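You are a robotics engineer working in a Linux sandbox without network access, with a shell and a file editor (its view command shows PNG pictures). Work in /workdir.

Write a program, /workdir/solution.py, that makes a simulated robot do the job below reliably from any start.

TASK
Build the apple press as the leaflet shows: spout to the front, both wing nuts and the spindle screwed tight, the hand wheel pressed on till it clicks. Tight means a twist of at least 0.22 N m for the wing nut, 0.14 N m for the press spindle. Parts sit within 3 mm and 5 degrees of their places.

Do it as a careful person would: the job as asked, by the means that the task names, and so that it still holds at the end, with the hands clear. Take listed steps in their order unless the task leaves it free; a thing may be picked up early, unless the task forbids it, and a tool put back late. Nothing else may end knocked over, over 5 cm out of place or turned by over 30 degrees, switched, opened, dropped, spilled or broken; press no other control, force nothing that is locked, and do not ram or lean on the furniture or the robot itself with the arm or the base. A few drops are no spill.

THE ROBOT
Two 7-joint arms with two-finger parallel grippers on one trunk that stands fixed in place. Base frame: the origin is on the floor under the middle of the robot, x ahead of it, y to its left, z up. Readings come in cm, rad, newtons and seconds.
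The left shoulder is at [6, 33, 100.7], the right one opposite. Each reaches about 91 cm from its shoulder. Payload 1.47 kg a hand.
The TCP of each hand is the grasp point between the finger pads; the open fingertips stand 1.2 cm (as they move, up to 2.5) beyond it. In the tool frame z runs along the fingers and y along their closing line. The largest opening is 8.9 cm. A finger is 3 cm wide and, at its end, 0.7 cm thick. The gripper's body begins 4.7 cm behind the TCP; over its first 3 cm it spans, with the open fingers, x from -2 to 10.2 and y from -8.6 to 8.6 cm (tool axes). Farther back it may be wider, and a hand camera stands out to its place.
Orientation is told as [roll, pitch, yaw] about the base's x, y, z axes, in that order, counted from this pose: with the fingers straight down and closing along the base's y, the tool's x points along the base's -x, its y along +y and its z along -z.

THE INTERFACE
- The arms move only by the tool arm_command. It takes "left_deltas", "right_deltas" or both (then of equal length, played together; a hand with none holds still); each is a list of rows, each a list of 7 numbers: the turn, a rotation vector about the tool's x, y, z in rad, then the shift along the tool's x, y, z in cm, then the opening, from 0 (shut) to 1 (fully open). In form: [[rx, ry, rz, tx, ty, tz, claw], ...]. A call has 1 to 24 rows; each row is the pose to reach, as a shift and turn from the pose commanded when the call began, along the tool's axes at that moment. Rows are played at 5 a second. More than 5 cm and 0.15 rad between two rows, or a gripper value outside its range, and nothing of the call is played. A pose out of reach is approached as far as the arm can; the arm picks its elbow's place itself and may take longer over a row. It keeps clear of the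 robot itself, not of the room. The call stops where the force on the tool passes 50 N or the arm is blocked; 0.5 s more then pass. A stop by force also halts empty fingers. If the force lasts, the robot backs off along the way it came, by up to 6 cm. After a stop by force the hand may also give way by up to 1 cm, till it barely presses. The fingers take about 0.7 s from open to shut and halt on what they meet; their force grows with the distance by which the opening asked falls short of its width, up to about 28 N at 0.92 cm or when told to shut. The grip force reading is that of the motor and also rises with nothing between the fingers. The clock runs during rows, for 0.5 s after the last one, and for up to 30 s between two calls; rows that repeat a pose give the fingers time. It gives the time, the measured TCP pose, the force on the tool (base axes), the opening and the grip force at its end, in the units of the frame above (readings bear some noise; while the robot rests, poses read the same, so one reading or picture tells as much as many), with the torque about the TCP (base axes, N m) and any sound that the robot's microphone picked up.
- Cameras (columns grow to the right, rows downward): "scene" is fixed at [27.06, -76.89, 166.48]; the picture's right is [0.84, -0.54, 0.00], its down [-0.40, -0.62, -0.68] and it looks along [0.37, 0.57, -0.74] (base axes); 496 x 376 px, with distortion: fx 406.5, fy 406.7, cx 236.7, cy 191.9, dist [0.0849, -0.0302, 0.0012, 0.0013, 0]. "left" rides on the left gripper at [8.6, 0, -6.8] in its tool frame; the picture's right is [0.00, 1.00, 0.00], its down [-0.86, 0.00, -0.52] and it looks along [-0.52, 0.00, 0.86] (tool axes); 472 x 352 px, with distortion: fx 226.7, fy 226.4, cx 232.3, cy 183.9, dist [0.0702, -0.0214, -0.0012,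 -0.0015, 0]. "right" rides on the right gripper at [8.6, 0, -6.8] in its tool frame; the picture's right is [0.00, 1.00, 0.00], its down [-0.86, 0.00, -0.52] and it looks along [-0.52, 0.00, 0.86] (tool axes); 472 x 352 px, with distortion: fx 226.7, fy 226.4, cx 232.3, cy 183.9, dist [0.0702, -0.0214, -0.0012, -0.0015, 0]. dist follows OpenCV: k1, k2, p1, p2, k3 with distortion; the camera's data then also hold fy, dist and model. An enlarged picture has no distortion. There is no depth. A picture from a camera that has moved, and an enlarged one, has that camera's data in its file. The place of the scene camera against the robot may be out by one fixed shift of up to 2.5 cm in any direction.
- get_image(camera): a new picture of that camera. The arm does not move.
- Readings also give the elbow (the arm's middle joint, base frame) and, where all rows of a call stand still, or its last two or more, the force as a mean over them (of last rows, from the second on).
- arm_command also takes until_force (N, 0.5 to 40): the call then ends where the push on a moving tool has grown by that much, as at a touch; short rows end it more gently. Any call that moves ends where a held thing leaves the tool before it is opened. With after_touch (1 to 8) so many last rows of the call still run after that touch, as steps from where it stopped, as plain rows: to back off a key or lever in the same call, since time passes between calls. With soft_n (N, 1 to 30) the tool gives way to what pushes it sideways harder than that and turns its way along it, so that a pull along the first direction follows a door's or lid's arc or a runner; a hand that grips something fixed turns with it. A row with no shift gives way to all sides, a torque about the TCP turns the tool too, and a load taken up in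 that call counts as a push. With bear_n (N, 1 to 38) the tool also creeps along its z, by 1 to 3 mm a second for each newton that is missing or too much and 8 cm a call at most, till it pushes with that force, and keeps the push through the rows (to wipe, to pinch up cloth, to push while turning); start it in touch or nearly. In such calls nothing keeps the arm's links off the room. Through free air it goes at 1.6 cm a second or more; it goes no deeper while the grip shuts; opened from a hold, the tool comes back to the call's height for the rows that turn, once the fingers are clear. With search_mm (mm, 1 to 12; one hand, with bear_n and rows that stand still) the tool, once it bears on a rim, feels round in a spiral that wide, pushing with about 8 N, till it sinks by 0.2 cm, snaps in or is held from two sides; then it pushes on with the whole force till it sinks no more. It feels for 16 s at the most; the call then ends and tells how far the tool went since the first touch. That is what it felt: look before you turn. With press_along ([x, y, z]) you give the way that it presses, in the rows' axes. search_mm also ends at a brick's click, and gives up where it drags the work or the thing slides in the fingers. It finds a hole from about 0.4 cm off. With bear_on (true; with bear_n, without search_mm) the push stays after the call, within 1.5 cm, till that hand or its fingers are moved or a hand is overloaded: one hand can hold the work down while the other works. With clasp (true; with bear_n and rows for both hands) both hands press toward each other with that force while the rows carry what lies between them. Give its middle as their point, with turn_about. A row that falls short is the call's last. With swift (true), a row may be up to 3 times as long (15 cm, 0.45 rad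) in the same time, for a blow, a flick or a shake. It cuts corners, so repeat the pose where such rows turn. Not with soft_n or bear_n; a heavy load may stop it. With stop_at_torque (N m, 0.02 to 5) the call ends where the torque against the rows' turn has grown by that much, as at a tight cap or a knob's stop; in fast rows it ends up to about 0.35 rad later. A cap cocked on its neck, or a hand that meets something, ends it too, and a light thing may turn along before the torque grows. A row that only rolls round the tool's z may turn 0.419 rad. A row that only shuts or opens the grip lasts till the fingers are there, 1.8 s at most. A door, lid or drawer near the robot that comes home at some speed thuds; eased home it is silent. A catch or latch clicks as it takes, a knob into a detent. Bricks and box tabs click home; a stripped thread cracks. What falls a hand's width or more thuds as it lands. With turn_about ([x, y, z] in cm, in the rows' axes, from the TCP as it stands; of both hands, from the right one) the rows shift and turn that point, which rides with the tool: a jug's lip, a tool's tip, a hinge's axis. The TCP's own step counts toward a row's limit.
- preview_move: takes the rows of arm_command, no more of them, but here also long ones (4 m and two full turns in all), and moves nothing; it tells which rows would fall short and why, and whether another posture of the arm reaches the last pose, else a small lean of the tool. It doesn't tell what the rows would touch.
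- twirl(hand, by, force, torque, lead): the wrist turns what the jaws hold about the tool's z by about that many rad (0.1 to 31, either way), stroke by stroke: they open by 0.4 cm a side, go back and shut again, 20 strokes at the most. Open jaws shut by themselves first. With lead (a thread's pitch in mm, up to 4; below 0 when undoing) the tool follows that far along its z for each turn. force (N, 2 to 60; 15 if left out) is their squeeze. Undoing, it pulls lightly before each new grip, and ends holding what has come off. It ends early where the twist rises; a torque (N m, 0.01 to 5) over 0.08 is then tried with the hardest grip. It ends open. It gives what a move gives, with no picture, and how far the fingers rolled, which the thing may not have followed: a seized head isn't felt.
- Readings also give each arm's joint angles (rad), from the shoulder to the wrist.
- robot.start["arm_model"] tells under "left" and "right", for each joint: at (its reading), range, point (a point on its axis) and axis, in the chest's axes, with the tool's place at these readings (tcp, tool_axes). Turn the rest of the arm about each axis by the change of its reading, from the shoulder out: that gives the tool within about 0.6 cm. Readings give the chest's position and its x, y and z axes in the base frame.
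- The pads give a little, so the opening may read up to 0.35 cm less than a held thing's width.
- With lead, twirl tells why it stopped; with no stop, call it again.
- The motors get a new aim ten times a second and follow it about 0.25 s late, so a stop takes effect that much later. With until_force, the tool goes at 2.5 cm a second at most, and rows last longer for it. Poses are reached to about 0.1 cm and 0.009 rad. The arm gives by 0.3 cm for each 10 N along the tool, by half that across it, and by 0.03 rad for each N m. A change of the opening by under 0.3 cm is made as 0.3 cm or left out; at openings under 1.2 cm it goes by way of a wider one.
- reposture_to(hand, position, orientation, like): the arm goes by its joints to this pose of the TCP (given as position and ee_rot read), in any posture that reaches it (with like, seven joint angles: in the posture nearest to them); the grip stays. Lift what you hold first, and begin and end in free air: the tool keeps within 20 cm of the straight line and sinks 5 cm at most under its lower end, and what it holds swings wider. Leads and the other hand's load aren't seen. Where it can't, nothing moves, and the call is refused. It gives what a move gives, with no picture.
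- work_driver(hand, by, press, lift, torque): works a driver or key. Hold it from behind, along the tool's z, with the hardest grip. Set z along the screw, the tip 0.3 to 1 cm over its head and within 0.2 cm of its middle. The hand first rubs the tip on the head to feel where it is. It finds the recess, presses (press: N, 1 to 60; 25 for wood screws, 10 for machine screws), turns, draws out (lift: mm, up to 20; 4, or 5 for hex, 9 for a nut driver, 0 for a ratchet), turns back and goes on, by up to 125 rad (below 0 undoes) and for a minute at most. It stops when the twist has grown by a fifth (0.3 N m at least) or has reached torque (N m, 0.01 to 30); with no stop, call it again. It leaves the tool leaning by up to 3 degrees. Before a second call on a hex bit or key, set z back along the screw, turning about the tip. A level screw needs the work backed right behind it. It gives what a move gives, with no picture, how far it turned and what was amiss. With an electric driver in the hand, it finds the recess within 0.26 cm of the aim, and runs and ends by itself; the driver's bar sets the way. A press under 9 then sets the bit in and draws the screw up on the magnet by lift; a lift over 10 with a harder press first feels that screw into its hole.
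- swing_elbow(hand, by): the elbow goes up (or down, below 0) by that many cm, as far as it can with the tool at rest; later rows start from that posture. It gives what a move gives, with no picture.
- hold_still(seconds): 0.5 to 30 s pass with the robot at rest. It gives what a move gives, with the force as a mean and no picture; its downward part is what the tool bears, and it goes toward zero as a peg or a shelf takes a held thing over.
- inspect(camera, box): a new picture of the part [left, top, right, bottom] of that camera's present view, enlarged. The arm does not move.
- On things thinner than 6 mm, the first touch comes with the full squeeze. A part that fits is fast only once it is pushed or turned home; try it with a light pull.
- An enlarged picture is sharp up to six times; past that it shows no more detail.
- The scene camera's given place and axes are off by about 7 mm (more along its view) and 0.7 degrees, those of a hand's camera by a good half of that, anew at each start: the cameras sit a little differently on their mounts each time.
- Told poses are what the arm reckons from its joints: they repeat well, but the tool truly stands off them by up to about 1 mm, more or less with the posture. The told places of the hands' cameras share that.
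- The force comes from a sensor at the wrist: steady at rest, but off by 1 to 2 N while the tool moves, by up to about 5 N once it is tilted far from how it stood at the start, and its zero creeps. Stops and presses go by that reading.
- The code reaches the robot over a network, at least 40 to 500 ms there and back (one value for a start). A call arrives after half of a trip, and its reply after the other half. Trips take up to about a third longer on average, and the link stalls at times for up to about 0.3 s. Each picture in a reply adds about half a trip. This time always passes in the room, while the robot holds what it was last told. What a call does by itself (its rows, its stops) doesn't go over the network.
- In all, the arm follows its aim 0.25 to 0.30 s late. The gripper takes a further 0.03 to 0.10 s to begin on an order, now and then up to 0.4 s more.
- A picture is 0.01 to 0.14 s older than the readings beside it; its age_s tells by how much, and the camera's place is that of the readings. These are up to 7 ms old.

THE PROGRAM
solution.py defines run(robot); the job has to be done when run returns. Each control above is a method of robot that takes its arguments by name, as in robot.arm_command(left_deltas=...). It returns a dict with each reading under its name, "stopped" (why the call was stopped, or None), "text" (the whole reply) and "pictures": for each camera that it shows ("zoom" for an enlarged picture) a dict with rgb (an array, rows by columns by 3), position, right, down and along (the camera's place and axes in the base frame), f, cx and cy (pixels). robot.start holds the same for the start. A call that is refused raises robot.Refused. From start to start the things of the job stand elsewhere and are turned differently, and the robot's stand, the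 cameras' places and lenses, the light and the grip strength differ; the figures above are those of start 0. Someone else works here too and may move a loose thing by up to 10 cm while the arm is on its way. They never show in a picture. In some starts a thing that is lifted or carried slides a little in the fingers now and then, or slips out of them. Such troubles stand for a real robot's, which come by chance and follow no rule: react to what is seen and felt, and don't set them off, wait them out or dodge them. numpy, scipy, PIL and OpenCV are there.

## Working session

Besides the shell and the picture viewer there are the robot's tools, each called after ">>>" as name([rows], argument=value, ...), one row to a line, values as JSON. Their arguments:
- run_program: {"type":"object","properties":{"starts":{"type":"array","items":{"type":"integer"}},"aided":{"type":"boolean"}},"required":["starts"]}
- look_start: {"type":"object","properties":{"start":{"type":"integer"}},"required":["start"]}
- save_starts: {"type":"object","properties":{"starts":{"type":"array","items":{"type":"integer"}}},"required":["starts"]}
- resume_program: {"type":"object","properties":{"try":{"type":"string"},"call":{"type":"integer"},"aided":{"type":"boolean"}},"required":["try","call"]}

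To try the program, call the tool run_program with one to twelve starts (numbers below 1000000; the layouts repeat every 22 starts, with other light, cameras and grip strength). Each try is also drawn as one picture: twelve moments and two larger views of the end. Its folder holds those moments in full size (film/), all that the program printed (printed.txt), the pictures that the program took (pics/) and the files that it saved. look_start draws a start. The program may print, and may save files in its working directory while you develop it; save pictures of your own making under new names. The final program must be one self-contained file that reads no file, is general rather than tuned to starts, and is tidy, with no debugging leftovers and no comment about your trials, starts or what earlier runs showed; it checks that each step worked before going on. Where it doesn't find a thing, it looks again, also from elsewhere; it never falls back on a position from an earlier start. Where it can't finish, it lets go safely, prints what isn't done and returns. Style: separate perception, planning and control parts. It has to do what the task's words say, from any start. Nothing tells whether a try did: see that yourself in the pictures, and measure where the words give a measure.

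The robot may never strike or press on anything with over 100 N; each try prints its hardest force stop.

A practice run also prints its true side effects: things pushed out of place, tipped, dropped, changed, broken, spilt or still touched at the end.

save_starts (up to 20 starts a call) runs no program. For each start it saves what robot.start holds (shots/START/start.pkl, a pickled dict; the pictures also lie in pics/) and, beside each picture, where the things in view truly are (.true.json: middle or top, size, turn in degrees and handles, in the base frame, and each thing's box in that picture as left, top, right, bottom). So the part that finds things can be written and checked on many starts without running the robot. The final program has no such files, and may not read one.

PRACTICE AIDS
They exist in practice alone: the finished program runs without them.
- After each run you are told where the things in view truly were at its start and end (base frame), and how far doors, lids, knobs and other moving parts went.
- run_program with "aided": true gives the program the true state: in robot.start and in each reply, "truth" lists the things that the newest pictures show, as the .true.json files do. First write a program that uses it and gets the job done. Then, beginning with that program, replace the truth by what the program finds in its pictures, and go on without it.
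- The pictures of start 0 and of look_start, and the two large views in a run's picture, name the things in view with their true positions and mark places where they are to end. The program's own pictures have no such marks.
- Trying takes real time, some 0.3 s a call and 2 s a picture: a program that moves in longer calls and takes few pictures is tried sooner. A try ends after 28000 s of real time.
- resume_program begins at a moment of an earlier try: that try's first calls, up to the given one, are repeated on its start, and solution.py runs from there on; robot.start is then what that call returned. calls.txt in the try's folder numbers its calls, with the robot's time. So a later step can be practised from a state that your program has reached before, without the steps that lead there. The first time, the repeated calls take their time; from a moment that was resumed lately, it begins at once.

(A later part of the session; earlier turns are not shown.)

```bash
cd /workdir && cat src/b_parts.py; cat /tmp/c.py; cat dev/t10.py; cat build.sh
```

```text
# ======================================================================================
# Catalogue: the parts of the press and the hand
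# ======================================================================================

POST_X, POST_TOP, ROD_TOP, BASE_TOP = 10.76, 9.5, 17.9, 1.29
PAN_FLOOR, DISC_FACE, DISC_TOP, SLOT_RADIUS, SLOT_FLOOR = 0.4, 1.8, 3.2, 4.9, 0.6
STAVE_LENGTH, SPACER_LENGTH, BEAM_TOP, BUSH_TOP = 7.5, 4.0, 2.4, 3.2
THREAD_LENGTH, COLLAR_TOP, PIN_TOP, HOLDER_FLOOR = 5.4, 7.0, 8.22, 0.5
HOOP_RECESS, HUB_TOP = 1.4, 2.6
BEAM_LEVEL, NUT_SLIDE, SPINDLE_SLIDE, SNAP_DEPTH = POST_TOP + SPACER_LENGTH, 1.25, 4.4, 0.12
FLIP = turn(x=PI)


@dataclass
class Site:
    """A place where the jaws can close on a part: across the y of `at`, coming along its -z or askew of it.

    The fingertips reach one of the `depths` beyond it; askew, the pads may stand off sideways by `offsets`.
    With `sink`, they are lowered that much more, so as to sweep the table as they shut.
    """
    at: np.ndarray
    width: float
    depths: tuple
    cost: float = 0.0
    askew: float = 90 * DEG
    offsets: tuple = (0, 0.5, 0.95)
    sink: float = 0.0


@dataclass
class Kind:
    """A kind of thing.

    `stances` are the ways it can rest on the table, each with the range of yaws that change its outline much;
    `spins` are turns about its own axis that show only in details, and `twins` are turns that leave it the same.
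    `tipped` lists leaning poses from which it falls upright when it is let go.
    """
    name: str
    shape: Shape
    colour: str
    stances: list
    twins: list = field(default_factory=lambda: [EYE])
    sites: list = field(default_factory=list)
    count: int = 1
    spins: list = field(default_factory=list)
    tipped: list = field(default_factory=list)

    @property
    def steady(self):
        """The stances in which it may be set down for a while, each with the range of yaws that differ."""
        return {"pan": [(EYE, 2 * PI)], "hoop": [(EYE, PI)], "disc": [(EYE, PI / 4)], "plate": self.stances[:1],
                "spacer": self.stances[:1], "stave": self.stances[:1], "nut": self.stances[:1]}.get(self.name, self.stances)


def turns(count, flips=False):
    return [turn(z=2 * PI * k / count) @ flip for k in range(count) for flip in ([EYE, flips] if flips is not False else [EYE])]


def spins(period, step=3):
    return [turn(z=a * DEG) for a in np.arange(0, period, step)]


def on_side(height, lean=0.0):
    return shift(z=height) @ turn(x=PI / 2 - lean)


def base_kind():
    solids = [Solid("green", 0, BASE_TOP, outline=rectangle(13, 9.5, 1.95, 5), bevel=(0, 0.15))]
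    for side in (-1, 1):
        post = shift(side * POST_X)
        solids += [Solid("green", BASE_TOP, 1.9, 1.19, bevel=(0, 0.3), at=post),
                   Solid("steel", BASE_TOP, POST_TOP, 0.9, at=post), Solid("steel", POST_TOP, ROD_TOP, 0.37, at=post)]
        solids += [Solid("green", BASE_TOP, 2.47, 0.46, bevel=(0, 0.3), at=shift(side * x, y))
                   for x, y in ((1.52, -8.55), (7.1, 4.97))]
    label = line_mark(rectangle(3.0, 1.13), BASE_TOP, 0.2, shift(8.54, -7.84))
    sites = [Site(shift(side * POST_X, 0, POST_TOP - 1.2) @ spin, 1.8, (1.4,), 0.0, 45 * DEG, (0,))
             for side in (-1, 1) for spin in turns(24)[:12]]
    return Kind("base", Shape(solids, 0.4, [label]), "green", [(EYE, PI)], sites=sites, spins=turns(2))


def pan_kind():
    solids = [Solid("white", 0, 2.19, 8.0, 7.69), Solid("blue", 2.19, 2.4, 8.0, 7.69),
              Solid("white", PAN_FLOOR, 1.1, 0.8, bevel=(0, 0.2)),
              Solid("white", 7.9, 11.2, 0.6, at=shift(z=0.84) @ turn(x=PI / 2))]
    shape = Shape(solids + [Solid("white", 0, PAN_FLOOR, 7.9)], 0.4, drawn=solids)
    sites = [Site(spin @ shift(0, 7.77, 1.5), 0.47, (0.85, 0.6, 0.35), askew=40 * DEG) for spin in turns(24)]
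    sites += [Site(shift(0, -10.8, 0.84) @ turn(z=PI / 2), 1.2, (0.5,), 30.0, 40 * DEG, (0,))]
    return Kind("pan", shape, "blue", [(EYE, 0)], sites=sites, spins=spins(360))


def slot(k):
    return turn(z=k * PI / 4) @ shift(0, SLOT_RADIUS, SLOT_FLOOR)


def disc_kind():
    solids = [Solid("wood", 0, DISC_FACE, 6.3, bevel=(0, 0.08)), Solid("wood", DISC_FACE, DISC_TOP, 1.58, bevel=(0, 0.1))]
    slots = [line_mark(rectangle(1.62, 0.42), DISC_FACE - SLOT_FLOOR, 0.25, slot(k)) for k in range(8)]
    sites = [Site(shift(z=2.55) @ turn(z=k * PI / 12), 3.16, (0.6, 0.35), askew=45 * DEG) for k in range(3)]
    return Kind("disc", Shape(solids, 0.3, slots), "wood", [(EYE, 0)], turns(8), sites, spins=spins(45))


def stave_kind():
    twins = turns(2, about((0, 0, STAVE_LENGTH / 2), FLIP))
    end = edge_rows(spread((1.57, -0.3, 0.03), (1.57, 0.3, 0.03), 0.15), (0, 1, 0), (1, 0, 0), -UP, True)
    shape = Shape([Solid("wood", 0, STAVE_LENGTH, outline=rectangle(1.6, 0.4, 0.1), bevel=(0.1, 0.1))], 0.2,
                  [moved_rows(twin, end) for twin in twins])
    sites = [Site(shift(z=6.3), 0.8, (1.0, 0.5)),
             Site(shift(z=6.4) @ turn(z=PI / 2), 3.2, (0.9, 0.4, 0.1), 0.8, offsets=(0, 0.5, -0.8, -1.2))]
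    stances = [(on_side(0.4), PI), (on_side(1.6) @ turn(z=PI / 2), PI), (EYE, PI)]
    return Kind("stave", shape, "wood", stances, twins, sites, 8)


def hoop_kind():
    wall, flange = Solid("red", 0, 1.62, 6.02, 5.8), Solid("red", HOOP_RECESS, 1.62, 6.0, 4.7)
    lugs = [Solid("red", 0.2, 1.4, outline=rectangle(0.8, 1.05, 0.1), bevel=(0.08, 0.08), at=spin @ shift(0, 6.75)) for spin in turns(2)]
    opening = flange.edges(0.3)
    opening = opening[(np.hypot(opening[:, 0], opening[:, 1]) < 5) & (opening[:, 12] > 0)]
    shape = Shape([wall, flange] + lugs, 0.3, [opening], [Solid("red", 0, 1.62, 6.02)] + lugs)
    sites = [Site(shift(0, y, 1.0) @ turn(z=PI / 2), 1.6, (0.8, 0.5, 0.25), 0.5, 50 * DEG) for y in (7.1, 7.7)]
    sites += [Site(turn(z=a * DEG) @ shift(0, 5.34, 1.0), 1.45, (0.8, 0.4), 3.0, 50 * DEG) for a in range(30, 151, 15)]
    return Kind("hoop", shape, "red", [(EYE, 0)], turns(2), sites, spins=spins(180))


def plate_kind():
    solids = [Solid("wood", 0, 1.18, 4.35, bevel=(0.1, 0.1)), Solid("wood", 1.18, 6.1, 1.59, bevel=(0, 0.2)),
              Solid("steel", 6.1, 6.2, 1.04)]
    return Kind("plate", Shape(solids, 0.25), "wood", [(EYE, 0), (on_side(3.92, 29.5 * DEG) @ shift(z=-0.3), 2 * PI)],
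                turns(24), [Site(shift(z=4.8), 3.18, (1.3, 0.7))])


def spacer_kind():
    ends = [round_mark(0.54, 0, 0.15, at) for at in (shift(z=SPACER_LENGTH), FLIP)]
    shape = Shape([Solid("brass", 0, SPACER_LENGTH, 1.09)], 0.15, ends)
    return Kind("spacer", shape, "brass", [(EYE, 0), (on_side(1.09), PI)],
                turns(24, about((0, 0, SPACER_LENGTH / 2), FLIP)),
                [Site(shift(z=3.0), 2.18, (1.0, 0.5), offsets=(0, 0.5, -0.7))], 2)


def beam_kind():
    solids = [block("green", (-12.6, 12.6), (-1.7, 1.7), (0, BEAM_TOP)), Solid("brass", BEAM_TOP, BUSH_TOP, 1.4)]
    marks = [round_mark(0.65, BUSH_TOP, 0.2)]
    marks += [round_mark(r, BEAM_TOP, 0.2, shift(side * POST_X)) for side in (-1, 1) for r in (0.7, 0.41)]
    return Kind("beam", Shape(solids, 0.35, marks), "green", [(EYE, PI)], turns(2),
                [Site(shift(z=1.5), 3.4, (1.2, 0.7), askew=40 * DEG)])


def nut_kind():
    wing = [(0.8, 0.27), (1.95, 0.77), (2.25, 1.87), (1.72, 2.24), (0.8, 1.37)]
    solids = [Solid("steel", 0, 1.32, 0.9, 0.52)]
    solids += [Solid("steel", -0.17, 0.17, outline=wing, at=spin @ turn(x=PI / 2)) for spin in turns(2)]
    rolls = [turn(z=-17.5 * DEG), turn(z=17.5 * DEG)]
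    sites = [Site(shift(z=1.87) @ turn(z=PI / 2), 4.5, (1.2, 0.7, 0.5, 0.35), offsets=(0, 0.5, -0.5, -0.7, -0.9))]
    sites += [Site(roll @ shift(z=2.2) @ turn(z=PI / 2) @ turn(y=side * PI / 2), 4.4, (0.74,), 2.0, 0, sink=0.4)
              for roll in rolls for side in (-1, 1)]
    sites += [Site(shift(z=1.32), 1.8, (0.85,), 30.0, 0)]
    stances = [(EYE, PI)] + [(on_side(0.9) @ roll, 2 * PI) for roll in [EYE] + rolls]
    return Kind("nut", Shape(solids, 0.1), "steel", stances, turns(2), sites, 2, tipped=[about((0, 0.9, 0), turn(x=-32 * DEG))])


def spindle_kind():
    solids = [Solid("steel", 0, THREAD_LENGTH, 0.56, bevel=(0.2, 0)),
              Solid("steel", THREAD_LENGTH, COLLAR_TOP, outline=polygon(1.4, 12), at=turn(z=PI / 12)),
              Solid("steel", COLLAR_TOP, PIN_TOP, 0.49, bevel=(0, 0.12))]
    around = np.pad(polygon(1.0, 16), ((0, 0), (0, 1)))
    ridges = [edge_rows(0.6 * around + UP * z, np.cross(UP, around), around, around, True) for z in np.arange(0.2, 5.1, 0.3)]
    sites = [Site(shift(z=COLLAR_TOP - 0.8), 2.7, (0.9, 0.5), offsets=(0, 0.5, -0.5, -0.9)),
             Site(shift(z=COLLAR_TOP + 0.75), 0.98, (0.5,), 1.5, offsets=(0, 1.2)),
             Site(shift(z=THREAD_LENGTH - 1.7), 1.16, (0.5,), 2.0, offsets=(0, -0.9))]
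    stances = [(on_side(0.55, 8.5 * DEG), 2 * PI)]
    return Kind("spindle", Shape(solids, 0.15, ridges), "steel", stances, turns(12), sites, spins=spins(30, 5))


def wheel_kind():
    solids = [Solid("red", 0, 1.0, 4.57, 3.77, bevel=(0.23, 0.23)), Solid("red", 0, HUB_TOP, 1.3, bevel=(0, 0.23))]
    solids += [Solid("red", 1.2, 3.9, 0.3, at=spin @ shift(z=0.55) @ turn(y=PI / 2)) for spin in turns(5)]
    sites = [Site(shift(z=1.8) @ turn(z=k * 14.4 * DEG), 2.6, (0.7, 0.4), askew=45 * DEG) for k in range(5)]
    return Kind("wheel", Shape(solids, 0.25), "red", [(EYE, 0)], turns(5), sites, spins=spins(72, 4))


def rack_slots(rack):
    return [rack @ shift(4.6 * (i - 1.5), y, 0.6) for i in range(4) for y in (-3.2, 3.2)]


KINDS = {kind.name: kind for kind in (
    base_kind(), beam_kind(), pan_kind(), disc_kind(), hoop_kind(), wheel_kind(), plate_kind(),
    Kind("rack", Shape([block("brown", (-9.5, 9.5), (-5, 5), (0, 1.8))], 0.4), "brown", [(EYE, PI)], turns(2)),
    stave_kind(),
    Kind("holder", Shape([Solid("brown", 0, 2.8, 2.2)], 0.2, [round_mark(0.65, 2.8, 0.2)]), "brown", [(EYE, 0)]),
    spacer_kind(), spindle_kind(), nut_kind())}

FULL_OPENING = 8.88
CAMERA_MOUNT = shift(8.63, 0, -6.8) @ turn(y=-31.25 * DEG) @ turn(z=PI / 2)


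def fingertip(opening):
    """How far the fingertips stand beyond the TCP; the linkage carries them forward as it shuts."""
    return np.sqrt(5.5 ** 2 - (opening / 2 - 0.893) ** 2) - 2.97


@functools.lru_cache(None)
def finger_outline(opening):
    """The two fingers as the hand's camera sees them, in the tool frame."""
    tip, solids = fingertip(opening) - 0.04, []
    for side in turns(2):
        at = side @ shift(0, opening / 2, tip) @ turn(x=-PI / 2)
        solids += [Solid("black", 0, 0.23, outline=rectangle(1.51, 1.876, 0.284, 3) + (0, 1.95), bevel=(0.05, 0), at=at),
                   Solid("black", 0.23, 0.705, outline=rectangle(1.584, 1.95, 0.334, 3) + (0, 1.95), at=at),
                   Solid("black", 0.705, 1.36, outline=rectangle(0.857, 2, 0.686, 4) + (0, 2.8), at=at)]
    shape = Shape(solids, 0.12)
    shape.edges = shape.edges[shape.edges[:, 2] > tip - 2.9]
    shape.edges[:, 12] = 0
    return shape


@functools.lru_cache(None)
def finger_screen(opening):
    """Blocks that cover all that the fingers hide in the hand's picture, in the tool frame."""
    tip, y, solids = fingertip(opening), opening / 2, []
    for side in turns(2):
        solids += [block("black", (-1.65, 1.65), (y - 0.03, y + 0.8), (tip - 4.0, tip + 0.05), side),
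                   block("black", (-0.95, 0.95), (y, y + 1.45), (tip - 4.0, tip - 0.7), side),
                   block("black", (-1.6, 1.6), (y - 0.1, y + 2.0), (tip - 6.0, tip - 3.8), side),
                   block("black", (-1.6, 1.6), (0.5 * y - 0.3, y + 5.0), (tip - 9.0, tip - 4.8), side)]
    return Shape(solids, 3.0, drawn=[])


@functools.lru_cache(None)
def hand_balls(opening):
    """Balls (x, y, z, radius) that cover the hand, in the tool frame; those on the pads have no radius."""
    tip, y = fingertip(opening), opening / 2
    pad = [(x, tip - d) for x in np.linspace(-1.55, 1.55, 6) for d in np.arange(0, 4, 0.62)]
    pad = [(0.92 * x, z - 0.1) if abs(x) > 1.5 and z == tip else (x, z) for x, z in pad]
    half = [(x, y + out, z, 0) for x, z in pad for out in (0, 0.7)]
    half += [(x, y + 1.36, tip - d, 0) for x in (-0.7, 0, 0.7) for d in np.arange(1.0, 4.2, 0.6)]
    knuckle, elbow = np.array([y + 1.1, tip - 4.7]), np.array([0.8 * y + 4.3, tip - 6.7 - 0.25 * y])
    links = np.vstack([np.linspace(knuckle, elbow, 7), np.linspace(elbow, (4.5, -8.5), 4)])
    half += [(x, *p, 0.75) for p in links for x in (-0.4, 0.4)]
    half += [(x, *p, 0.7) for p in np.linspace(knuckle, (1.8, -5.2), 5) for x in (-0.8, 0.8)]
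    half += [(x * (1.2 + 0.16 * d), side * (4.1 - 0.06 * d), -5.7 - d, 1.0) for d in np.arange(0, 10, 1.5)
             for x, side in ((-1, 0.15), (-1, 0.5), (-1, 0.9), (0, 1), (1, 0.9), (1, 0.5), (1, 0.15), (0, 0.3))]
    half += [(x, side, -5.1, 0.6) for x in (-1.6, 0, 1.6) for side in (0.3, 1.0, 1.7, 2.4, 3.1)]
    half = np.array(half)
    rest = [(9.2, 0, -8.1, 2.0), (-4.4, 0, -11.9, 2.6), (0, 0, -17, 4.4), (0, 0, -21, 4.4), (0, 0, -24.5, 4.6)]
    rest += [(*p, 1.0) for p in np.linspace((8, 0, -9), (3, 0, -12.2), 5)]
    return np.vstack([half, half * (1, -1, 1, 1), rest])
exec(open('/workdir/tools/env.py').read())
pl,sc=sload('041_start31','basket_disc')
views=[vload('044',n) for n in (290,295,297)]
things=views[0].things; t=[t for t in things if t.kind.name=='stave' and t.pose[2,3]>80][0]; others=bodies(things,[t]); kind=t.kind
point=np.array([59.9,12.7,76.1]); level=sc.level; foot=np.array([*point[:2],level]); radius=10; shape=kind.shape
ground = lattice(1.0, radius + 12, radius + 12, 0) + foot
votes = [colour_votes(view, kind, ground[sc.table.distance(ground) < 0], others) for view in views]
cells = lattice(0.5, radius, radius, 9) + foot + 9 * UP
shares = sum(sample(view.blurred(np.maximum(image, 0), 0.3 * shape.extent), view.project(cells)) * view.covers(cells) for view, image in zip(views, votes))
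print(cells[np.argsort(-shares)[:3]])
random=np.random.default_rng(0)
for count in (30,100,300,1000):
    pose = evolve(views, votes, kind, cells[np.argsort(-shares)[:count]], level, random); print(apply(pose,shape.middle),pose[2,:3])
    f=fit(views, shape, pose, ANY_WAY, 0.4, others); print('   ',apply(f.pose,shape.middle),f.pose[2,:3],f.support)
    pose = settle(views, kind, f.pose, 0.15, others).pose
    fitted = fit(views, shape, pose, ANY_WAY, 0.12, others)
    points = apply(fitted.pose, shape.points)
    gaps = [points[:, 2].min() - level] + [other.distance(apply(inv(at), points)).min() for other, at in others]
    print('   ',np.sort(gaps)[:3],[view.covers(points).all() for view in views],merit(views,kind,fitted,others))
cv2.imwrite('/workdir/tmp/x.png',np.vstack([np.hstack([draw(w,[(shape,fitted.pose)]) for w in views]),np.hstack([cv2.cvtColor((127*(1+v)).astype('u1'),cv2.COLOR_GRAY2BGR) for v in votes])]))
for n in (312,314,318,320):
    v=vload('044',n); th=[x for x in v.things if not (x.kind.name=='stave' and abs(x.pose[0,3]-59.4)<.4 and abs(x.pose[1,3]-12)<.4)]
    for host,pose in sockets(kind,th):
        if abs(pose[0,3]-59.4)<.4 and abs(pose[1,3]-12)<.4:
            f=settle([v],kind,pose,0.3,bodies(th)); print(n,f.support,f.count,Evidence(v,kind,bodies(th)).colour(f.pose),merit([v],kind,f,bodies(th)))
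DROPS = {'stave': [(0.6, 0.9, 5.0), (-1.2, 0.2, 6.5), (0.3, -0.7, 4.0), (1.5, 0.6, 7.0)]}
_take = Handler.take
def take(self, thing, move):
    hand = _take(self, thing, move)
    if DROPS.get(thing.kind.name):
        hand.go(shift(z=DROPS[thing.kind.name][0][2]) @ hand.aim); hand.go(shift(*DROPS[thing.kind.name].pop(0)[:2]) @ hand.aim)
        say('DROP', ps(thing.pose))
        hand.open_to(hand.span + 1.2); hand.call('hold_still', seconds=1.5); hand.shut()
    return hand
Handler.take = take
_reloc = Lookout.relocate
def relocate(self, thing):
    point = np.array([*thing.middle[:2], self.scene.level + 2]); tried = []; views = []
    others = bodies(self.scene.things, [thing])
    for _ in range(3):
        hand = self.visit(point, 32, avoid=tried); tried.append(hand.pose)
        views.append(hand.look(ball(point, 9 + thing.kind.shape.extent))); say('ASKEW VIEW', point)
    t0 = time.process_time()
    value, pose = search_askew(views, thing.kind, point, 10, self.scene.table, self.scene.level, others)
    say('askew', '%.2f' % value, ps(pose), apply(pose, thing.kind.shape.middle), 'cpu %.1f' % (time.process_time() - t0), [(t['centre'], t['yaw'], t.get('tilt')) for t in Dev.truth if thing.kind.name in t['name'] and t.get('tilt')])
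    for k, v in enumerate(views): overlay(v, [(thing.kind.shape, pose)] + others, 'askew%d' % k)
    if value > 0.5:
        self.scene.things.remove(thing); self.scene.things.append(Thing(thing.kind, pose)); return
    _reloc(self, thing)
Lookout.relocate = relocate
MAX_TROUBLES = 14
#!/bin/bash
# ./build.sh            -> final solution.py
# ./build.sh dev/x.py.. -> solution.py with development hooks appended
cd /workdir
cat src/[a-z]_*.py "$@" > solution.py
python3 -m py_compile solution.py && wc -l solution.py
```

```bash
cd /workdir && cat src/f_planning.py
```

```text
# ======================================================================================
# Planning: grips, places and routes
# ======================================================================================

FAR = 3.0
LEAST_CLEARANCE = 0.12
ROOMY, TIGHT = (0.8, 0.45), (0.8, 0.45, LEAST_CLEARANCE)
TRANSIT_CLEARANCE = 1.3
HOVER = 1.5
LOOSE_HEIGHT = 8.0
LAST_TURN = 1.0


class Trouble(Exception):
    """Something did not go as planned; the step may be tried again."""


class Lost(Trouble):
    """A thing is not where it was thought to be."""

    def __init__(self, thing, how="is not where it was"):
        super().__init__("the %s %s" % (thing.kind.name, how))
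        self.thing = thing


@dataclass
class Scene:
    """What is known of the room: the table's height and outline, and the things on it."""
    level: float = 74.0
    table: Solid = None
    things: list = field(default_factory=list)

    def of(self, name, placed=None):
        return [t for t in self.things if t.kind.name == name and placed in (None, t.placed)]

    def one(self, name):
        if not self.of(name):
            raise Trouble("the %s is missing" % name)
        return self.of(name)[0]

    def lacks(self, kind):
        return kind.count - len(self.of(kind.name))

    def guests(self, host):
        """All that stands in or on a thing."""
        return [guest for thing in self.things if thing.host is host for guest in [thing] + self.guests(thing)]

    def move(self, thing, pose):
        """Gives a thing a new pose, and takes its guests along."""
        change = pose @ inv(thing.pose)
        for moved in [thing] + self.guests(thing):
            moved.pose = change @ moved.pose


def clearance(balls, obstacles, level=-np.inf):
    """Per set of balls, the least distance to the obstacles and the table, up to FAR."""
    flat = balls.reshape(-1, 4)
    if not len(flat):
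        return np.zeros(balls.shape[:-2])
    centres, radii = flat[:, :3], flat[:, 3]
    least = np.minimum(FAR, centres[:, 2] - radii - level)
    low, high = (centres - radii[:, None]).min(0), (centres + radii[:, None]).max(0)
    for shape, pose in obstacles:
        middle = apply(pose, shape.middle)
        if np.linalg.norm(middle - np.clip(middle, low, high)) > shape.extent + FAR:
            continue
        local = apply(inv(pose), centres)
        near = np.flatnonzero((np.abs(local - shape.middle) - shape.half).max(1) - radii < least)
        if len(near):
            least[near] = np.minimum(least[near], shape.distance(local[near]) - radii[near])
    return least.reshape(balls.shape[:-1]).min(-1)


def hand_with(opening, load=None):
    """The balls of the hand and of what it holds; `load` is (shape, its pose in the tool frame)."""
    balls = hand_balls(round(min(opening, FULL_OPENING), 1))
    if load is None:
        return balls
    points = apply(load[1], thinned(load[0].points, 400))
    return np.vstack([balls, np.pad(points, ((0, 0), (0, 1)))])


@dataclass
class Grip:
    """The tool's pose in a part's frame while the jaws are shut on one of its sites."""
    tool: np.ndarray
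    site: Site
    cost: float


@functools.lru_cache(None)
def grips_of(name):
    kind, grips = KINDS[name], []
    for site in kind.sites:
        steps = int(site.askew / (7.5 * DEG) + 0.01)
        for tilt, (rank, depth), offset in itertools.product(
                7.5 * DEG * np.arange(-steps, steps + 1), enumerate(site.depths), site.offsets):
            tool = (site.at @ turn(y=tilt) @ shift(-np.sign(tilt) * offset, 0, fingertip(site.width) - depth)
                    @ turn(y=PI))
            balls = carried(tool, hand_with(site.width + 0.5))
            if (tilt or not offset) and clearance(balls, [(kind.shape, EYE)]) > LEAST_CLEARANCE:
                grips += [Grip(tool @ flip, site, site.cost + 0.5 * rank + abs(offset)) for flip in turns(2)]
    return grips


@dataclass
class Berth:
    """A pose in which a part stays put. It goes in and out along the vertical, over the length `entry`.

    `host` is the thing that fixes that pose, and `upright` asks for a tool that points straight down.
    A part that is let go leaning falls into the pose `fallen`.
    """
    pose: np.ndarray
    entry: float = 0.0
    host: Thing = None
    upright: bool = False
    fallen: np.ndarray = None

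    @property
    def rest(self):
        return self.pose if self.fallen is None else self.fallen


@dataclass
class Hold:
    """How a hand takes a part from a berth or leaves it there; the open hand comes and goes along `away`."""
    hand: str
    grip: Grip
    tool: np.ndarray
    joints: np.ndarray
    opening: float
    away: np.ndarray

    @property
    def part(self):
        return self.tool @ inv(self.grip.tool)

    @property
    def standoff(self):
        return shift(*self.away) @ self.tool


class Holds:
    """All the ways in which the hands reach a part in one berth. Collisions are checked on demand."""

    STANDOFF = 5.0

    def __init__(self, arms, scene, thing, berth, banned=()):
        self.arms, self.level, self.berth = arms, scene.level, berth
        self.others, self.itself = bodies(scene.things, [thing]), [(thing.kind.shape, berth.pose)]
        self.grips = grips_of(thing.kind.name)
        tools = berth.pose @ np.array(thing.kind.twins)[:, None] @ np.array([g.tool for g in self.grips])
        index = np.tile(np.arange(len(self.grips)), len(thing.kind.twins))
        tools = tools.reshape(-1, 4, 4)
        tilt = np.arccos(np.clip(-tools[:, 2, 2], -1, 1))
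        sight = np.arccos(-(tools @ CAMERA_MOUNT)[:, 2, 2].clip(-1, 1))
        cost = (np.array([g.cost for g in self.grips])[index] + 0.5 * (tilt / (30 * DEG)) ** 2
                + 2.0 * ramp(sight, 40 * DEG, 80 * DEG))
        keep = np.flatnonzero(tilt < (2.5 if berth.upright else 62) * DEG)
        columns = []
        for number, (hand, arm) in enumerate(arms.items()):
            joints, good = arm.solve(tools[keep])
            for tool in (tool for other, tool in banned if other == hand):
                good &= (np.abs(tools[keep] - tool)[:, :3].max(1) > (0.7, 0.7, 0.1, 2.0)).any(1)
            raised = joints.copy()
            raised[good], good[good] = arm.solve(shifted(tools[keep][good], UP * (berth.entry + 3.0)), joints[good])
            good &= np.abs(raised - joints).max(1) < 0.3 + 0.06 * berth.entry
            _, headroom = arm.solve(shifted(tools[keep][good], UP * (berth.entry + 10.0)), raised[good])
            rows = keep[good]
            strain = np.maximum(arm.strain(joints[good]), arm.strain(raised[good])) + 1.5 * ~headroom
            columns.append((number * len(self.grips) + index[rows], tools[rows], joints[good], cost[rows] + strain))
        self.keys, self.tools, self.joints, self.costs = (np.concatenate(c) for c in zip(*columns))
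        self.checked = {}

    def cheapest(self):
        """Per pair of hand and grip: the least cost that is not yet ruled out, and the row that has it."""
        costs, rows = np.full(len(self.arms) * len(self.grips), np.inf), np.zeros(len(self.arms) * len(self.grips), int)
        order = np.argsort(-self.costs, kind="stable")
        costs[self.keys[order]], rows[self.keys[order]] = self.costs[order], order
        return costs, rows

    def check(self, row):
        """The hold of a row, or None if the hand would touch something; the row's cost is brought up to date."""
        if row not in self.checked:
            self.checked[row], extra = self._checked(row)
            self.costs[row] += extra
        return self.checked[row]

    def _checked(self, row):
        number, index = divmod(self.keys[row], len(self.grips))
        hand, grip, tool, joints = list(self.arms)[number], self.grips[index], self.tools[row], self.joints[row]
        arm, width = self.arms[hand], grip.site.width
        rises = np.arange(0, self.berth.entry + HOVER, 0.7)[:, None] * UP
        shut = carried(shifted(tool, rises), hand_with(width))
        if (clearance(shut[0], self.others, self.level) < LEAST_CLEARANCE
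                or clearance(arm.forearm(joints[None]), self.others, self.level)[0] < 0.5):
            return None, np.inf
        room = clearance(shut, self.others).min()
        if room < LEAST_CLEARANCE:
            return None, np.inf
        best, cost = None, np.inf
        ways = [-tool[:3, 2]] + ([UP, unit(UP - tool[:3, 2])] if tool[2, 2] > -0.99 else [])
        for (rank, play), (turned, way) in itertools.product(enumerate((2.4, 1.4, 0.7)), enumerate(ways)):
            least = 0.35 * rank + 0.3 * turned
            if least >= cost:
                continue
            opening, away = min(width + play, FULL_OPENING), self.STANDOFF * way
            balls = carried(shifted(tool, np.linspace(0, 1, 8)[:, None] ** 1.3 * away), hand_with(opening))
            side = min(room, clearance(balls, self.others).min())
            value = least + 2.5 * ramp(side, 0.9, LEAST_CLEARANCE)
            if (value < cost and min(side, clearance(balls, self.itself, self.level).min()) > LEAST_CLEARANCE
                    and reaches_along(arm, joints, tool, away)):
                best, cost = Hold(hand, grip, tool, joints, opening, away), value
        return best, cost

    def best(self):
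        """The cheapest hold that is free."""
        while len(self.costs) and np.isfinite(self.costs.min()):
            row = np.argmin(self.costs)
            if row in self.checked:
                return self.checked[row]
            self.check(row)
        return None


def reaches_along(arm, joints, tool, offset):
    """Whether the arm can shift the tool by an offset without a great change of posture."""
    ends, good = arm.solve(shifted(tool, offset), joints)
    return good[0] and np.abs(ends[0] - joints).max() < 0.15 + 0.06 * np.linalg.norm(offset)


def room_at(arm, postures, balls, obstacles, floor):
    """Per posture, the clearance of the hand and the forearm."""
    tools = arm.chain(postures)[0]
    return clearance(np.concatenate([carried(tools, balls), arm.forearm(postures)], 1), obstacles, floor)


def swing_is_free(arm, first, last, balls, obstacles, floor):
    """Whether all joints can turn at once from one posture to another."""
    count = 3 + int(np.abs(last - first) @ (65, 65, 55, 55, 35, 35, 14) / 1.5)
    postures = np.linspace(first, last, count)
    return all(room_at(arm, part, balls, obstacles, floor).min() > TRANSIT_CLEARANCE
               for part in (postures[count // 2:][:1], postures[::6], postures))


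@dataclass
class Move:
    """One hand takes a part from one berth to another without changing its grip."""
    take: Hold
    leave: Hold
    source: Berth
    target: Berth
    cost: float


def direct_move(source, target, limit=np.inf):
    """The cheapest move between two sets of holds, if one costs less than the limit."""
    while True:
        (first, first_rows), (second, second_rows) = source.cheapest(), target.cheapest()
        total = first + second
        keys = np.argsort(total)[:12]
        if total[keys[0]] >= limit:
            return None
        rows = first_rows[keys[0]], second_rows[keys[0]]
        if rows[0] in source.checked and rows[1] in target.checked:
            return Move(source.checked[rows[0]], target.checked[rows[1]], source.berth, target.berth, total[keys[0]])
        for key in keys[total[keys] < min(limit, total[keys[0]] + 0.5)]:
            if source.check(first_rows[key]):
                target.check(second_rows[key])


class Planner:
    """Chooses grips, places for a change of grip, and routes through the scene."""

    GOOD_COST, REGRIP_COST = 7.0, 4.5

    def __init__(self, arms, scene):
        self.arms, self.scene, self.banned = arms, scene, []

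    def holds(self, thing, berth):
        return Holds(self.arms, self.scene, thing, berth, self.banned)

    def berth_of(self, thing):
        """Where a part is now, and how far it has to rise to come free."""
        points, others = apply(thing.pose, thing.kind.shape.points), bodies(self.scene.things, [thing])
        lowest = points[:, 2].min()
        tops = [solid.corners @ pose[2, :3] + pose[2, 3] for shape, pose in others for solid in shape.solids
                if solid.distance(apply(inv(pose), points[points[:, 2] < lowest + 0.3])).min() < 0.1]
        return Berth(thing.pose, max([0.0] + [top.max() - lowest for top in tops]), thing.host)

    def spots(self, thing, keep_out=(), per_turn=2):
        """Free berths on the table, or in its holder, where a part can be set down; the roomiest first."""
        scene, kind, found = self.scene, thing.kind, []
        others = bodies(scene.things, [thing]) + list(keep_out)
        cells = lattice(2.0, 100, 100, 0) + UP * scene.level
        radii = np.array([np.linalg.norm(cells[:, :2] - arm.shoulder[:2], axis=1) for arm in self.arms.values()])
        keep = (radii.min(0) < 70) & (scene.table.distance(cells) < -0.5)
        cells, radii = cells[keep], radii[:, keep]
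        for stance, period, lean in [(*entry, None) for entry in kind.steady] + [(EYE, 2 * PI, lean) for lean in kind.tipped]:
            for yaw in np.arange(0, max(period, 0.1) - 0.01, min(max(period, 0.1), PI / 6)):
                pose = turn(z=yaw) @ stance
                middle = apply(pose, kind.shape.middle)
                pose = shift(-middle[0], -middle[1]) @ pose
                points = apply(pose, thinned(kind.shape.points, 120)) + cells[:, None]
                room = clearance(np.pad(points, ((0, 0), (0, 0), (0, 1))), others)
                inside = scene.table.distance(points.reshape(-1, 3)).reshape(len(cells), -1).max(1) < 0
                around = clearance(np.pad(cells + 3 * UP, ((0, 0), (0, 1)), constant_values=5.0)[:, None], others)
                travel = np.linalg.norm(cells - thing.middle, axis=1)
                for radius in radii:
                    cost = (2 * ramp(room, FAR, 1.0) + 0.2 * (FAR - around) + 0.012 * travel
                            + ramp(np.abs(radius - 58), 4, 12) + np.where(inside & (room > 1.0) & (radius < 70), 0, np.inf))
                    for _ in range(per_turn):
                        k = np.argmin(cost)
                        if np.isfinite(cost[k]):
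                            rest = shift(*cells[k]) @ pose
                            found.append((cost[k], Berth(rest) if lean is None else Berth(rest @ lean, fallen=rest)))
                        cost[np.linalg.norm(cells - cells[k], axis=1) < 9] = np.inf
        for host, pose in sockets(kind, scene.of("holder")):
            if host is not thing.host:
                depth = apply(host.pose, host.kind.shape.points)[:, 2].max() - pose[2, 3]
                found.append((0.5, Berth(pose, depth, host)))
        return sorted(found, key=lambda entry: entry[0])

    def routable(self, thing, plan):
        """The move that `plan` gives, planned anew till the loaded hand has a route for it, a roomy one if possible."""
        banned = len(self.banned)
        for roomy in (True, False):
            for _ in range(12):
< truncated lines 331-342 >
...ng.kind.shape, inv(grip.tool)))
        poses = [shift(z=berth.entry + HOVER) @ hold.tool for hold, berth in zip(holds, (move.source, move.target))]
        ends = [(pose, arm.solve(pose, hold.joints)[0][0], balls) for hold, pose in zip(holds, poses)]
        with contextlib.suppress(Trouble):
            self.route(move.take.hand, *ends, [thing], roomy)
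            return None
        obstacles, floor = bodies(self.scene.things, [thing]), self.scene.level + LOOSE_HEIGHT
        headroom = [max([pose[2, 3] for _, pose, _ in self.exits(arm, end, balls, obstacles, floor, ROOMY)], default=0)
                    for end in ends]
        return holds[np.argmin(headroom)]

    def ban(self, hold):
        self.banned.append((hold.hand, hold.tool))

    @contextlib.contextmanager
    def on_trial(self, hold):
        """Bans a hold if there is trouble with it."""
        try:
            yield
        except Trouble:
            self.ban(hold)
            raise

    def easiest(self, things, goal):
        """Which of several equal parts is the easiest to bring to the goal."""
        if len(things) == 1:
            return things[0]
        target, best, cost = self.holds(things[0], goal), None, np.inf
        for thing in things:
            move = direct_move(self.holds(thing, self.berth_of(thing)), target, cost)
            if move:
                best, cost = thing, move.cost
        return best or min(things, key=lambda t: np.linalg.norm(t.middle - goal.pose[:3, 3]))

    def next_move(self, thing, goal):
        """The first move of the cheapest way to the goal that has at most two changes of grip."""
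        source, target = self.holds(thing, self.berth_of(thing)), self.holds(thing, goal)
        best = direct_move(source, target)
        cost = best.cost if best else np.inf
        if cost < self.GOOD_COST or not source.best() or not target.best():
            return best
        onward, reached = [], []
        for price, berth in self.spots(thing):
            stop = self.holds(thing, berth)
            allowed = cost - price - self.REGRIP_COST
            rest = stop if berth.fallen is None else self.holds(thing, Berth(berth.fallen))
            second = direct_move(rest, target, allowed)
            first = direct_move(source, stop, allowed - (second.cost if second else 0))
            if first and second:
                best, cost = first, first.cost + second.cost + price + self.REGRIP_COST
            elif first or second:
                (reached if first else onward).append(((first or second).cost + price, rest if first else stop, first))
            if cost < 1.5 * self.GOOD_COST + self.REGRIP_COST and len(onward) + len(reached) > 8:
                break
        reached, onward = (sorted(stops, key=lambda entry: entry[0])[:20] for stops in (reached, onward))
        for (before, stop, first), (after, next_stop, _) in itertools.product(reached, onward):
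            middle = direct_move(stop, next_stop, cost - before - after - 2 * self.REGRIP_COST)
            if middle:
                best, cost = first, before + after + middle.cost + 2 * self.REGRIP_COST
        return best

    def move_aside(self, thing, keep_out):
        """A move that puts a part on a free spot of the table, away from the given bodies."""
        source, best, cost = self.holds(thing, self.berth_of(thing)), None, np.inf
        for price, berth in self.spots(thing, keep_out)[:60]:
            lying = tilt_of(berth.rest) > 0.5
            move = direct_move(source, self.holds(thing, berth), cost - price - 3 * lying)
            if move:
                best, cost = move, move.cost + price + 3 * lying
        return best

    def turning_hold(self, thing, seat, site=0):
        """A hold from straight above on one of a screw's sites, which stays free while the screw goes down to its seat."""
        drop = thing.pose[2, 3] - seat[2, 3]
        holds = self.holds(thing, Berth(shift(z=-drop) @ thing.pose, drop, upright=True))
        centred = np.array([grip.site is thing.kind.sites[site] and abs(grip.tool[2, 2]) > 0.999 for grip in holds.grips])
        holds.costs[~centred[holds.keys % len(holds.grips)]] = np.inf
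        for number, arm in enumerate(self.arms.values()):
            rows = holds.keys // len(holds.grips) == number
            rolled, good = arm.solve(holds.tools[rows] @ turn(z=LAST_TURN), holds.joints[rows])
            holds.costs[rows] += arm.strain(rolled) + 5.0 * ~good
        hold = holds.best()
        if hold is None:
            raise Trouble("no hold from which to turn the " + thing.kind.name)
        return replace(hold, tool=shift(z=drop) @ hold.tool)

    def free_ground(self, hand, tool, balls, but):
        """A tool pose just over a free part of the table, leaning as the tool does now, and its posture."""
        scene, arm = self.scene, self.arms[hand]
        low = carried(tool, balls)
        height = tool[2, 3] - (low[:, 2] - low[:, 3]).min() + scene.level + 2 * HOVER
        cells = lattice(4.0, 100, 100, 0) + UP * height
        cells = cells[scene.table.distance(cells) < -7]
        poses = np.vstack([shifted(spin @ shift(*-tool[:3, 3]) @ tool, cells) for spin in turns(6)])
        joints, good = arm.solve(poses)
        poses, joints = poses[good], joints[good]
        lowered, good = arm.solve(shifted(poses, -3 * HOVER * UP), joints)
        room = np.where(good, room_at(arm, lowered, balls, bodies(scene.things, but), -np.inf), 0)
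        if not (room > 1.0).any():
            raise Trouble("no free place on the table")
        k = np.argmin(np.where(room > 1.0, arm.strain(joints) - room + 0.02 * np.linalg.norm((poses - tool)[:, :3, 3], axis=1), np.inf))
        return poses[k], joints[k]

    def exits(self, arm, end, later_balls, obstacles, floor, margins):
        """Ends of straight ways from a pose to where the later balls, too, are in free air, as (length, pose, joints).

        The ways keep the first of the margins that any of them can keep. Roomy ones end well before they have to.
        """
        def is_free(pose):
            return clearance(carried(pose, later_balls), obstacles, floor) > TRANSIT_CLEARANCE + 0.1

        @functools.cache
        def course(number):
            poses = shifted(tool, lengths[:, None] * ways[number])
            postures, good = arm.solve(poses, joints)
            room = clearance(np.concatenate([carried(poses, balls), arm.forearm(postures)], 1), obstacles, self.scene.level)
            return poses, postures, np.where(good & (np.abs(np.diff(postures, axis=0, prepend=[joints])).max(1) < 0.08), room, -np.inf)

        (tool, joints, balls), lengths = end, np.arange(0.5, 24, 0.5)
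        inward = unit((arm.shoulder - tool[:3, 3]) * (1, 1, 0))
        ways = unit([UP, UP + 0.35 * inward, UP - tool[:3, 2], UP + inward, -tool[:3, 2], 0.3 * UP + inward]
                    + [(x, y, 1) for x, y in polygon(0.2, 8)])
        start = clearance(carried(tool, balls), obstacles, self.scene.level)
        found = [(0.0, tool, joints)] if is_free(tool) else []
        for margin, numbers in itertools.product(margins, (range(6), range(6, len(ways)))):
            for number in numbers:
                poses, postures, room = course(number)
                last = np.logical_and.accumulate(room > min(margin, start - 0.08)).sum() - (4 if margins is ROOMY else 1)
                found += [(lengths[k] + 0.8 * number, poses[k], postures[k]) for k in (3, 7, 13, 19, 27, 35, last)
                          if 0 <= k <= last and room[k] > TRANSIT_CLEARANCE + 0.1 and is_free(poses[k])]
            if found:
                break
        return sorted(found, key=lambda entry: entry[0])

    def route(self, hand, start, goal, but=(), roomy=False):
        """A straight way out, postures to swing through, and the pose from which the goal is reached straight.

        Start and goal are each given as (tool pose, joints, balls of the hand). If it can, the route stays above all
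        loose things, wherever they may stand by now; a roomy route has to, and passes nothing narrowly.
        """
        arm, obstacles = self.arms[hand], bodies(self.scene.things, but)
        balls = start[2] if start[2] is goal[2] else np.vstack([start[2], goal[2]])
        for floor in self.scene.level + np.array([LOOSE_HEIGHT] if roomy else [LOOSE_HEIGHT, 0]):
            outs = self.exits(arm, start, balls, obstacles, floor, ROOMY if roomy else TIGHT + (-0.4,))
            ins = self.exits(arm, goal, balls, obstacles, floor, ROOMY if roomy else TIGHT)
            for out, into in sorted(itertools.product(outs, ins), key=lambda pair: pair[0][0] + pair[1][0])[:300]:
                if swing_is_free(arm, out[2], into[2], balls, obstacles, floor):
                    return out[1], [out[2], into[2]], into[1]
            for out, into in itertools.product(outs[::-1][:4], ins[::-1][:4]):
                high = (out[2] + into[2]) / 2
                high[1:6] = -0.35, 0, 1.9, 0, 1.2
                if all(swing_is_free(arm, end[2], high, balls, obstacles, floor) for end in (out, into)):
                    return out[1], [out[2], high, into[2]], into[1]
        raise Trouble("no free route for the %s hand" % hand)

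    def viewpoints(self, hand, point, distance, balls):
        """Free tool poses from which the hand's camera looks at a point, as (cost, yaw, pose, joints)."""
        arm, poses, views = self.arms[hand], [], []
        for yaw, bearing, lean in itertools.product(np.arange(0, 360, 20) * DEG, np.arange(0, 360, 90) * DEG, (0, 15, 30)):
            if lean or not bearing:
                camera = turn(z=yaw + bearing) @ turn(x=lean * DEG) @ turn(z=-bearing) @ FLIP
                poses.append(shift(*point) @ camera @ shift(z=-distance) @ inv(CAMERA_MOUNT))
                views.append((lean, yaw))
        poses = np.array(poses)
        joints, good = arm.solve(poses)
        good[good] = room_at(arm, joints[good], balls, bodies(self.scene.things), self.scene.level + LOOSE_HEIGHT) > 2.5
        costs = arm.strain(joints) + np.array(views)[:, 0] / 25
        return sorted(((costs[k], views[k][1], poses[k], joints[k]) for k in np.flatnonzero(good)), key=lambda e: e[0])


def posts_of(base):
    return apply(base, [(-POST_X, 0, 0), (POST_X, 0, 0)])


def dragged(base, post, offset):
    """The poses of the base while one post is pulled along; the other post trails behind it."""
    posts, poses = posts_of(base), []
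    for lead in np.linspace(posts[post], posts[post] + offset, 2 + int(np.linalg.norm(offset)))[1:]:
        posts[1 - post], posts[post] = lead + 2 * POST_X * unit(posts[1 - post] - lead), lead
        across = posts[1] - posts[0]
        poses.append(shift(*posts.mean(0)) @ turn(z=np.arctan2(across[1], across[0])))
    return poses


class Walk:
    """Plans how the base is pulled, post by post, to where a hand can work straight down on all its screws."""

    ROD_REACH, MIDDLE_REACH = 66.0, 63.5

    def __init__(self, planner):
        self.planner, self.scene, self.base = planner, planner.scene, planner.scene.one("base")
        rim = self.base.kind.shape.solids[0].outline
        rim = np.vstack([spread(a, b, 1.0) for a, b in zip(rim, np.roll(rim, -1, axis=0))])
        self.rim = np.column_stack([rim, np.full(len(rim), 1.0), np.zeros(len(rim))])
        self.target = self.base.pose

    def shortfall(self, poses):
        """How much farther out the base stands than is comfortable."""
        shoulders = np.array([arm.shoulder[:2] for arm in self.planner.arms.values()])
        places = poses[..., None, :2, 3] + np.array([[-POST_X], [0], [POST_X]]) * poses[..., None, :2, 0]
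        radii = np.linalg.norm(places[..., None, :] - shoulders, axis=-1).min(-1)
        return (radii - (self.ROD_REACH, self.MIDDLE_REACH, self.ROD_REACH)).max(-1)

    def room(self, poses, things):
        return clearance(carried(np.array(poses), self.rim), bodies(things, [self.base]))

    def next_pull(self, base, things, lengths):
        """The post to pull next and how far, as long a step as the things in the way allow."""
        errors = posts_of(self.target) - posts_of(base)
        sizes, least = np.linalg.norm(errors, axis=1), min(0.5, self.room([base], things)[0] - 0.1)
        for post, length in itertools.product(np.argsort(-sizes), lengths):
            offset = unit(errors[post]) * min(length, sizes[post])
            if sizes[post] > 0.8 and self.room(dragged(base, post, offset), things).min() > least:
                return post, offset
        return None

    def plan(self):
        """Chooses where the base is to stand, and gives the poses through which it passes."""
        base, fixed = self.base.pose, [t for t in self.scene.things if not t.kind.sites]
        steps = lattice(1.0, 22, 12, 9)
        poses = shifted(np.array([base @ turn(z=10 * DEG * k) for k in range(-9, 10)])[steps[:, 2].astype(int) + 9],
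                        steps * (1, 1, 0))
        costs = np.linalg.norm(steps * (1, 1, 2.5), axis=1) + 8 * np.maximum(self.shortfall(poses) + 0.7, 0)
        order = np.argsort(costs)[:1500]
        poses, costs = poses[order], costs[order]
        rims = carried(poses, self.rim)[..., :3]
        overhang = self.scene.table.distance(rims.reshape(-1, 3)).reshape(len(poses), -1).max(1)
        costs += np.where((overhang < 1.0) & (self.room(poses, fixed) > 1.5), 0, np.inf)
        for thing in self.scene.things:
            costs += ramp(self.room(poses, [thing]), 2.5, 1.5) * (0.6 * thing.kind.shape.extent if thing.kind.name != "beam" else 0)
        for k in np.argsort(costs)[:30]:
            self.target, way = poses[k], [base]
            while len(way) < 120 and (pull := self.next_pull(way[-1], fixed, (3.0, 1.5))):
                way += dragged(way[-1], *pull)
            if gap(way[-1], self.target)[0] < 1.2:
                return way
        self.target = base
        return [base]

    def hold(self, post, offset):
        """A hold on a post from which the arm can pull it by the offset."""
        holds = self.planner.holds(self.base, Berth(self.base.pose))
        near = np.linalg.norm((holds.tools[:, :3, 3] - posts_of(self.base.pose)[post])[:, :2], axis=1) < POST_X
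        holds.costs[~near] = np.inf
        holds.costs += 0.8 * np.abs(holds.tools[:, :3, 0] @ unit(offset))
        while hold := holds.best():
            arm = self.planner.arms[hold.hand]
            balls = carried(shifted(hold.tool, np.linspace(0, 1, 6)[:, None] * offset), hand_with(hold.opening))
            if (reaches_along(arm, hold.joints, hold.tool, offset) and reaches_along(arm, hold.joints, hold.tool, offset + hold.away)
                    and clearance(balls, holds.others).min() > 1.0
                    and clearance(carried(hold.tool, hand_with(hold.opening)[hand_with(hold.opening)[:, 3] > 0]), holds.itself) > 0.8):
                return hold
            holds.costs[np.argmin(holds.costs)] = np.inf
        raise Trouble("no hold on a post of the base")
```

```bash
cd /workdir && cat src/a_geometry.py | sed -n 1,256p | grep -n "def \|^class \|^[A-Z_, ]* = " ; grep -n "def \|^class \|^[A-Z_, ]* = " src/c_fitting.py; sed -n '/^class Shape/,/^def /p' src/a_geometry.py
```

```text
20:PI = np.pi
21:DEG = PI / 180
22:EYE = np.eye(4)
23:UP = np.array([0.0, 0.0, 1.0])
26:def unit(v):
31:def wrap(angle, period=2 * PI):
35:def shift(x=0.0, y=0.0, z=0.0):
41:def turn(x=0.0, y=0.0, z=0.0):
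48:def inv(pose):
52:def apply(pose, points):
56:def rotvec(pose):
60:def yaw_of(pose):
64:def tilt_of(pose):
68:def about(point, rotation):
72:def gap(a, b):
78:def blend(a, b, share):
83:def spread(a, b, spacing):
90:def thinned(rows, limit):
94:def rectangle(half_x, half_y, corner=0.0, facets=1):
103:def polygon(radius, sides):
108:def edge_rows(points, tangent, normal_a, normal_b, crease):
114:def moved_rows(pose, rows):
123:def line_mark(outline, z, spacing, at=EYE):
131:def round_mark(radius, z, spacing, at=EYE):
136:class Solid:
139:    def __init__(self, colour, low, high, radius=None, bore=0.0, outline=None, bevel=(0.0, 0.0), at=EYE):
151:    def distance(self, points):
162:    def hides(self, points, eye, shrink):
183:    def _walls(self):
189:    def edges(self, spacing):
209:    def skin(self, spacing):
226:def block(colour, x, y, z, at=EYE):
232:class Shape:
235:    def __init__(self, solids, spacing, marks=(), drawn=None):
249:    def distance(self, points):
252:    def hides(self, points, eye, shrink=0.02):
7:TABLE_GREY = 150.0
10:def ramp(value, zero, one):
14:class View:
17:    def __init__(self, picture, pose, riders=(), balance=1.0, distance=48.0):
25:    def place(self, pose):
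28:    def project(self, points):
32:    def covers(self, points, border=4):
36:    def pixel_size(self, point):
39:    def smooth(self, blur):
45:    def blurred(self, image, length, least=0.7):
48:    def grown(self, image, length):
53:    def flow(self, blur):
65:    def tint(self, colour):
84:    def in_sight(self, shape, pose, local, others):
98:    def contour(self, shape, pose, others=(), limit=2000):
107:    def faces(self, kind, pose, others=(), limit=200):
114:    def silhouettes(self, bodies, colour=None):
125:    def surround(self, shape, pose, distance, limit=48):
133:    def across(self, points, tangents):
139:    def nearest_edges(self, pixels, normals, reach):
156:    def measure(self, shape, pose, reach, others, centre):
169:def sample(image, pixels):
178:class Fit:
184:def freedom(shifts, turns, axes=EYE):
191:ON_LEVEL = freedom((1, 1, 0), (0, 0, 0.3))
192:NEAR_LEVEL = freedom((1, 1, 0.05), (0, 0, 0.01))
193:AS_LEFT = freedom((1, 1, 0), (0, 0, 0.03))
194:NEAR_UPRIGHT = freedom((1, 1, 1), (0.02, 0.02, 0.3))
195:ANY_WAY = freedom((1, 1, 1), (0.3, 0.3, 0.3))
196:ON_AXIS = freedom((0.04, 0.04, 0.5), (0, 0, 0.3))
199:def reaches(first, last=0.06):
203:def weigh(miss, strength, reach, pixel):
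208:def fit(views, shape, pose, spreads=ON_LEVEL, reach=0.4, others=(), centre=None):
227:def support(views, shape, pose, others=(), fixed=(0, 0, 0)):
241:def sweep(view, shape, pose, offsets, step, others=(), limit=150):
253:def lattice(step, *halves):
258:def finger_views(shots):
263:def rough_mount(fingers):
269:def adjust_mount(mount, fingers, sights=(), pose=EYE):
class Shape:
    """A rigid thing made of solids, with the edges that a camera can see on it."""

    def __init__(self, solids, spacing, marks=(), drawn=None):
        self.solids, self.spacing = solids, spacing
        drawn = solids if drawn is None else drawn
        self.edges = np.vstack([np.zeros((0, 13))] + [s.edges(spacing) for s in drawn] + list(marks))
        skins = [s.skin(min(2 * spacing, max(0.5, s.extent / 3))) for s in solids]
        colours = np.concatenate([[s.colour] * len(k) for s, k in zip(solids, skins)])
        skin = np.vstack(skins)
        outside = self.distance(skin[:, :3]) > -0.05
        self.skin, self.colours = skin[outside], colours[outside]
        self.points = self.skin[:, :3]
        self.middle = (self.points.min(0) + self.points.max(0)) / 2
        self.half = self.points.max(0) - self.middle + 0.1
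        self.extent = np.linalg.norm(self.points - self.middle, axis=1).max()

    def distance(self, points):
        return np.min([s.distance(points) for s in self.solids], axis=0)

    def hides(self, points, eye, shrink=0.02):
        hidden = np.zeros(len(points), bool)
        for solid in self.solids:
            hidden |= solid.hides(points, eye, max(solid.bevel) * 0.6 + shrink)
        return hidden
```

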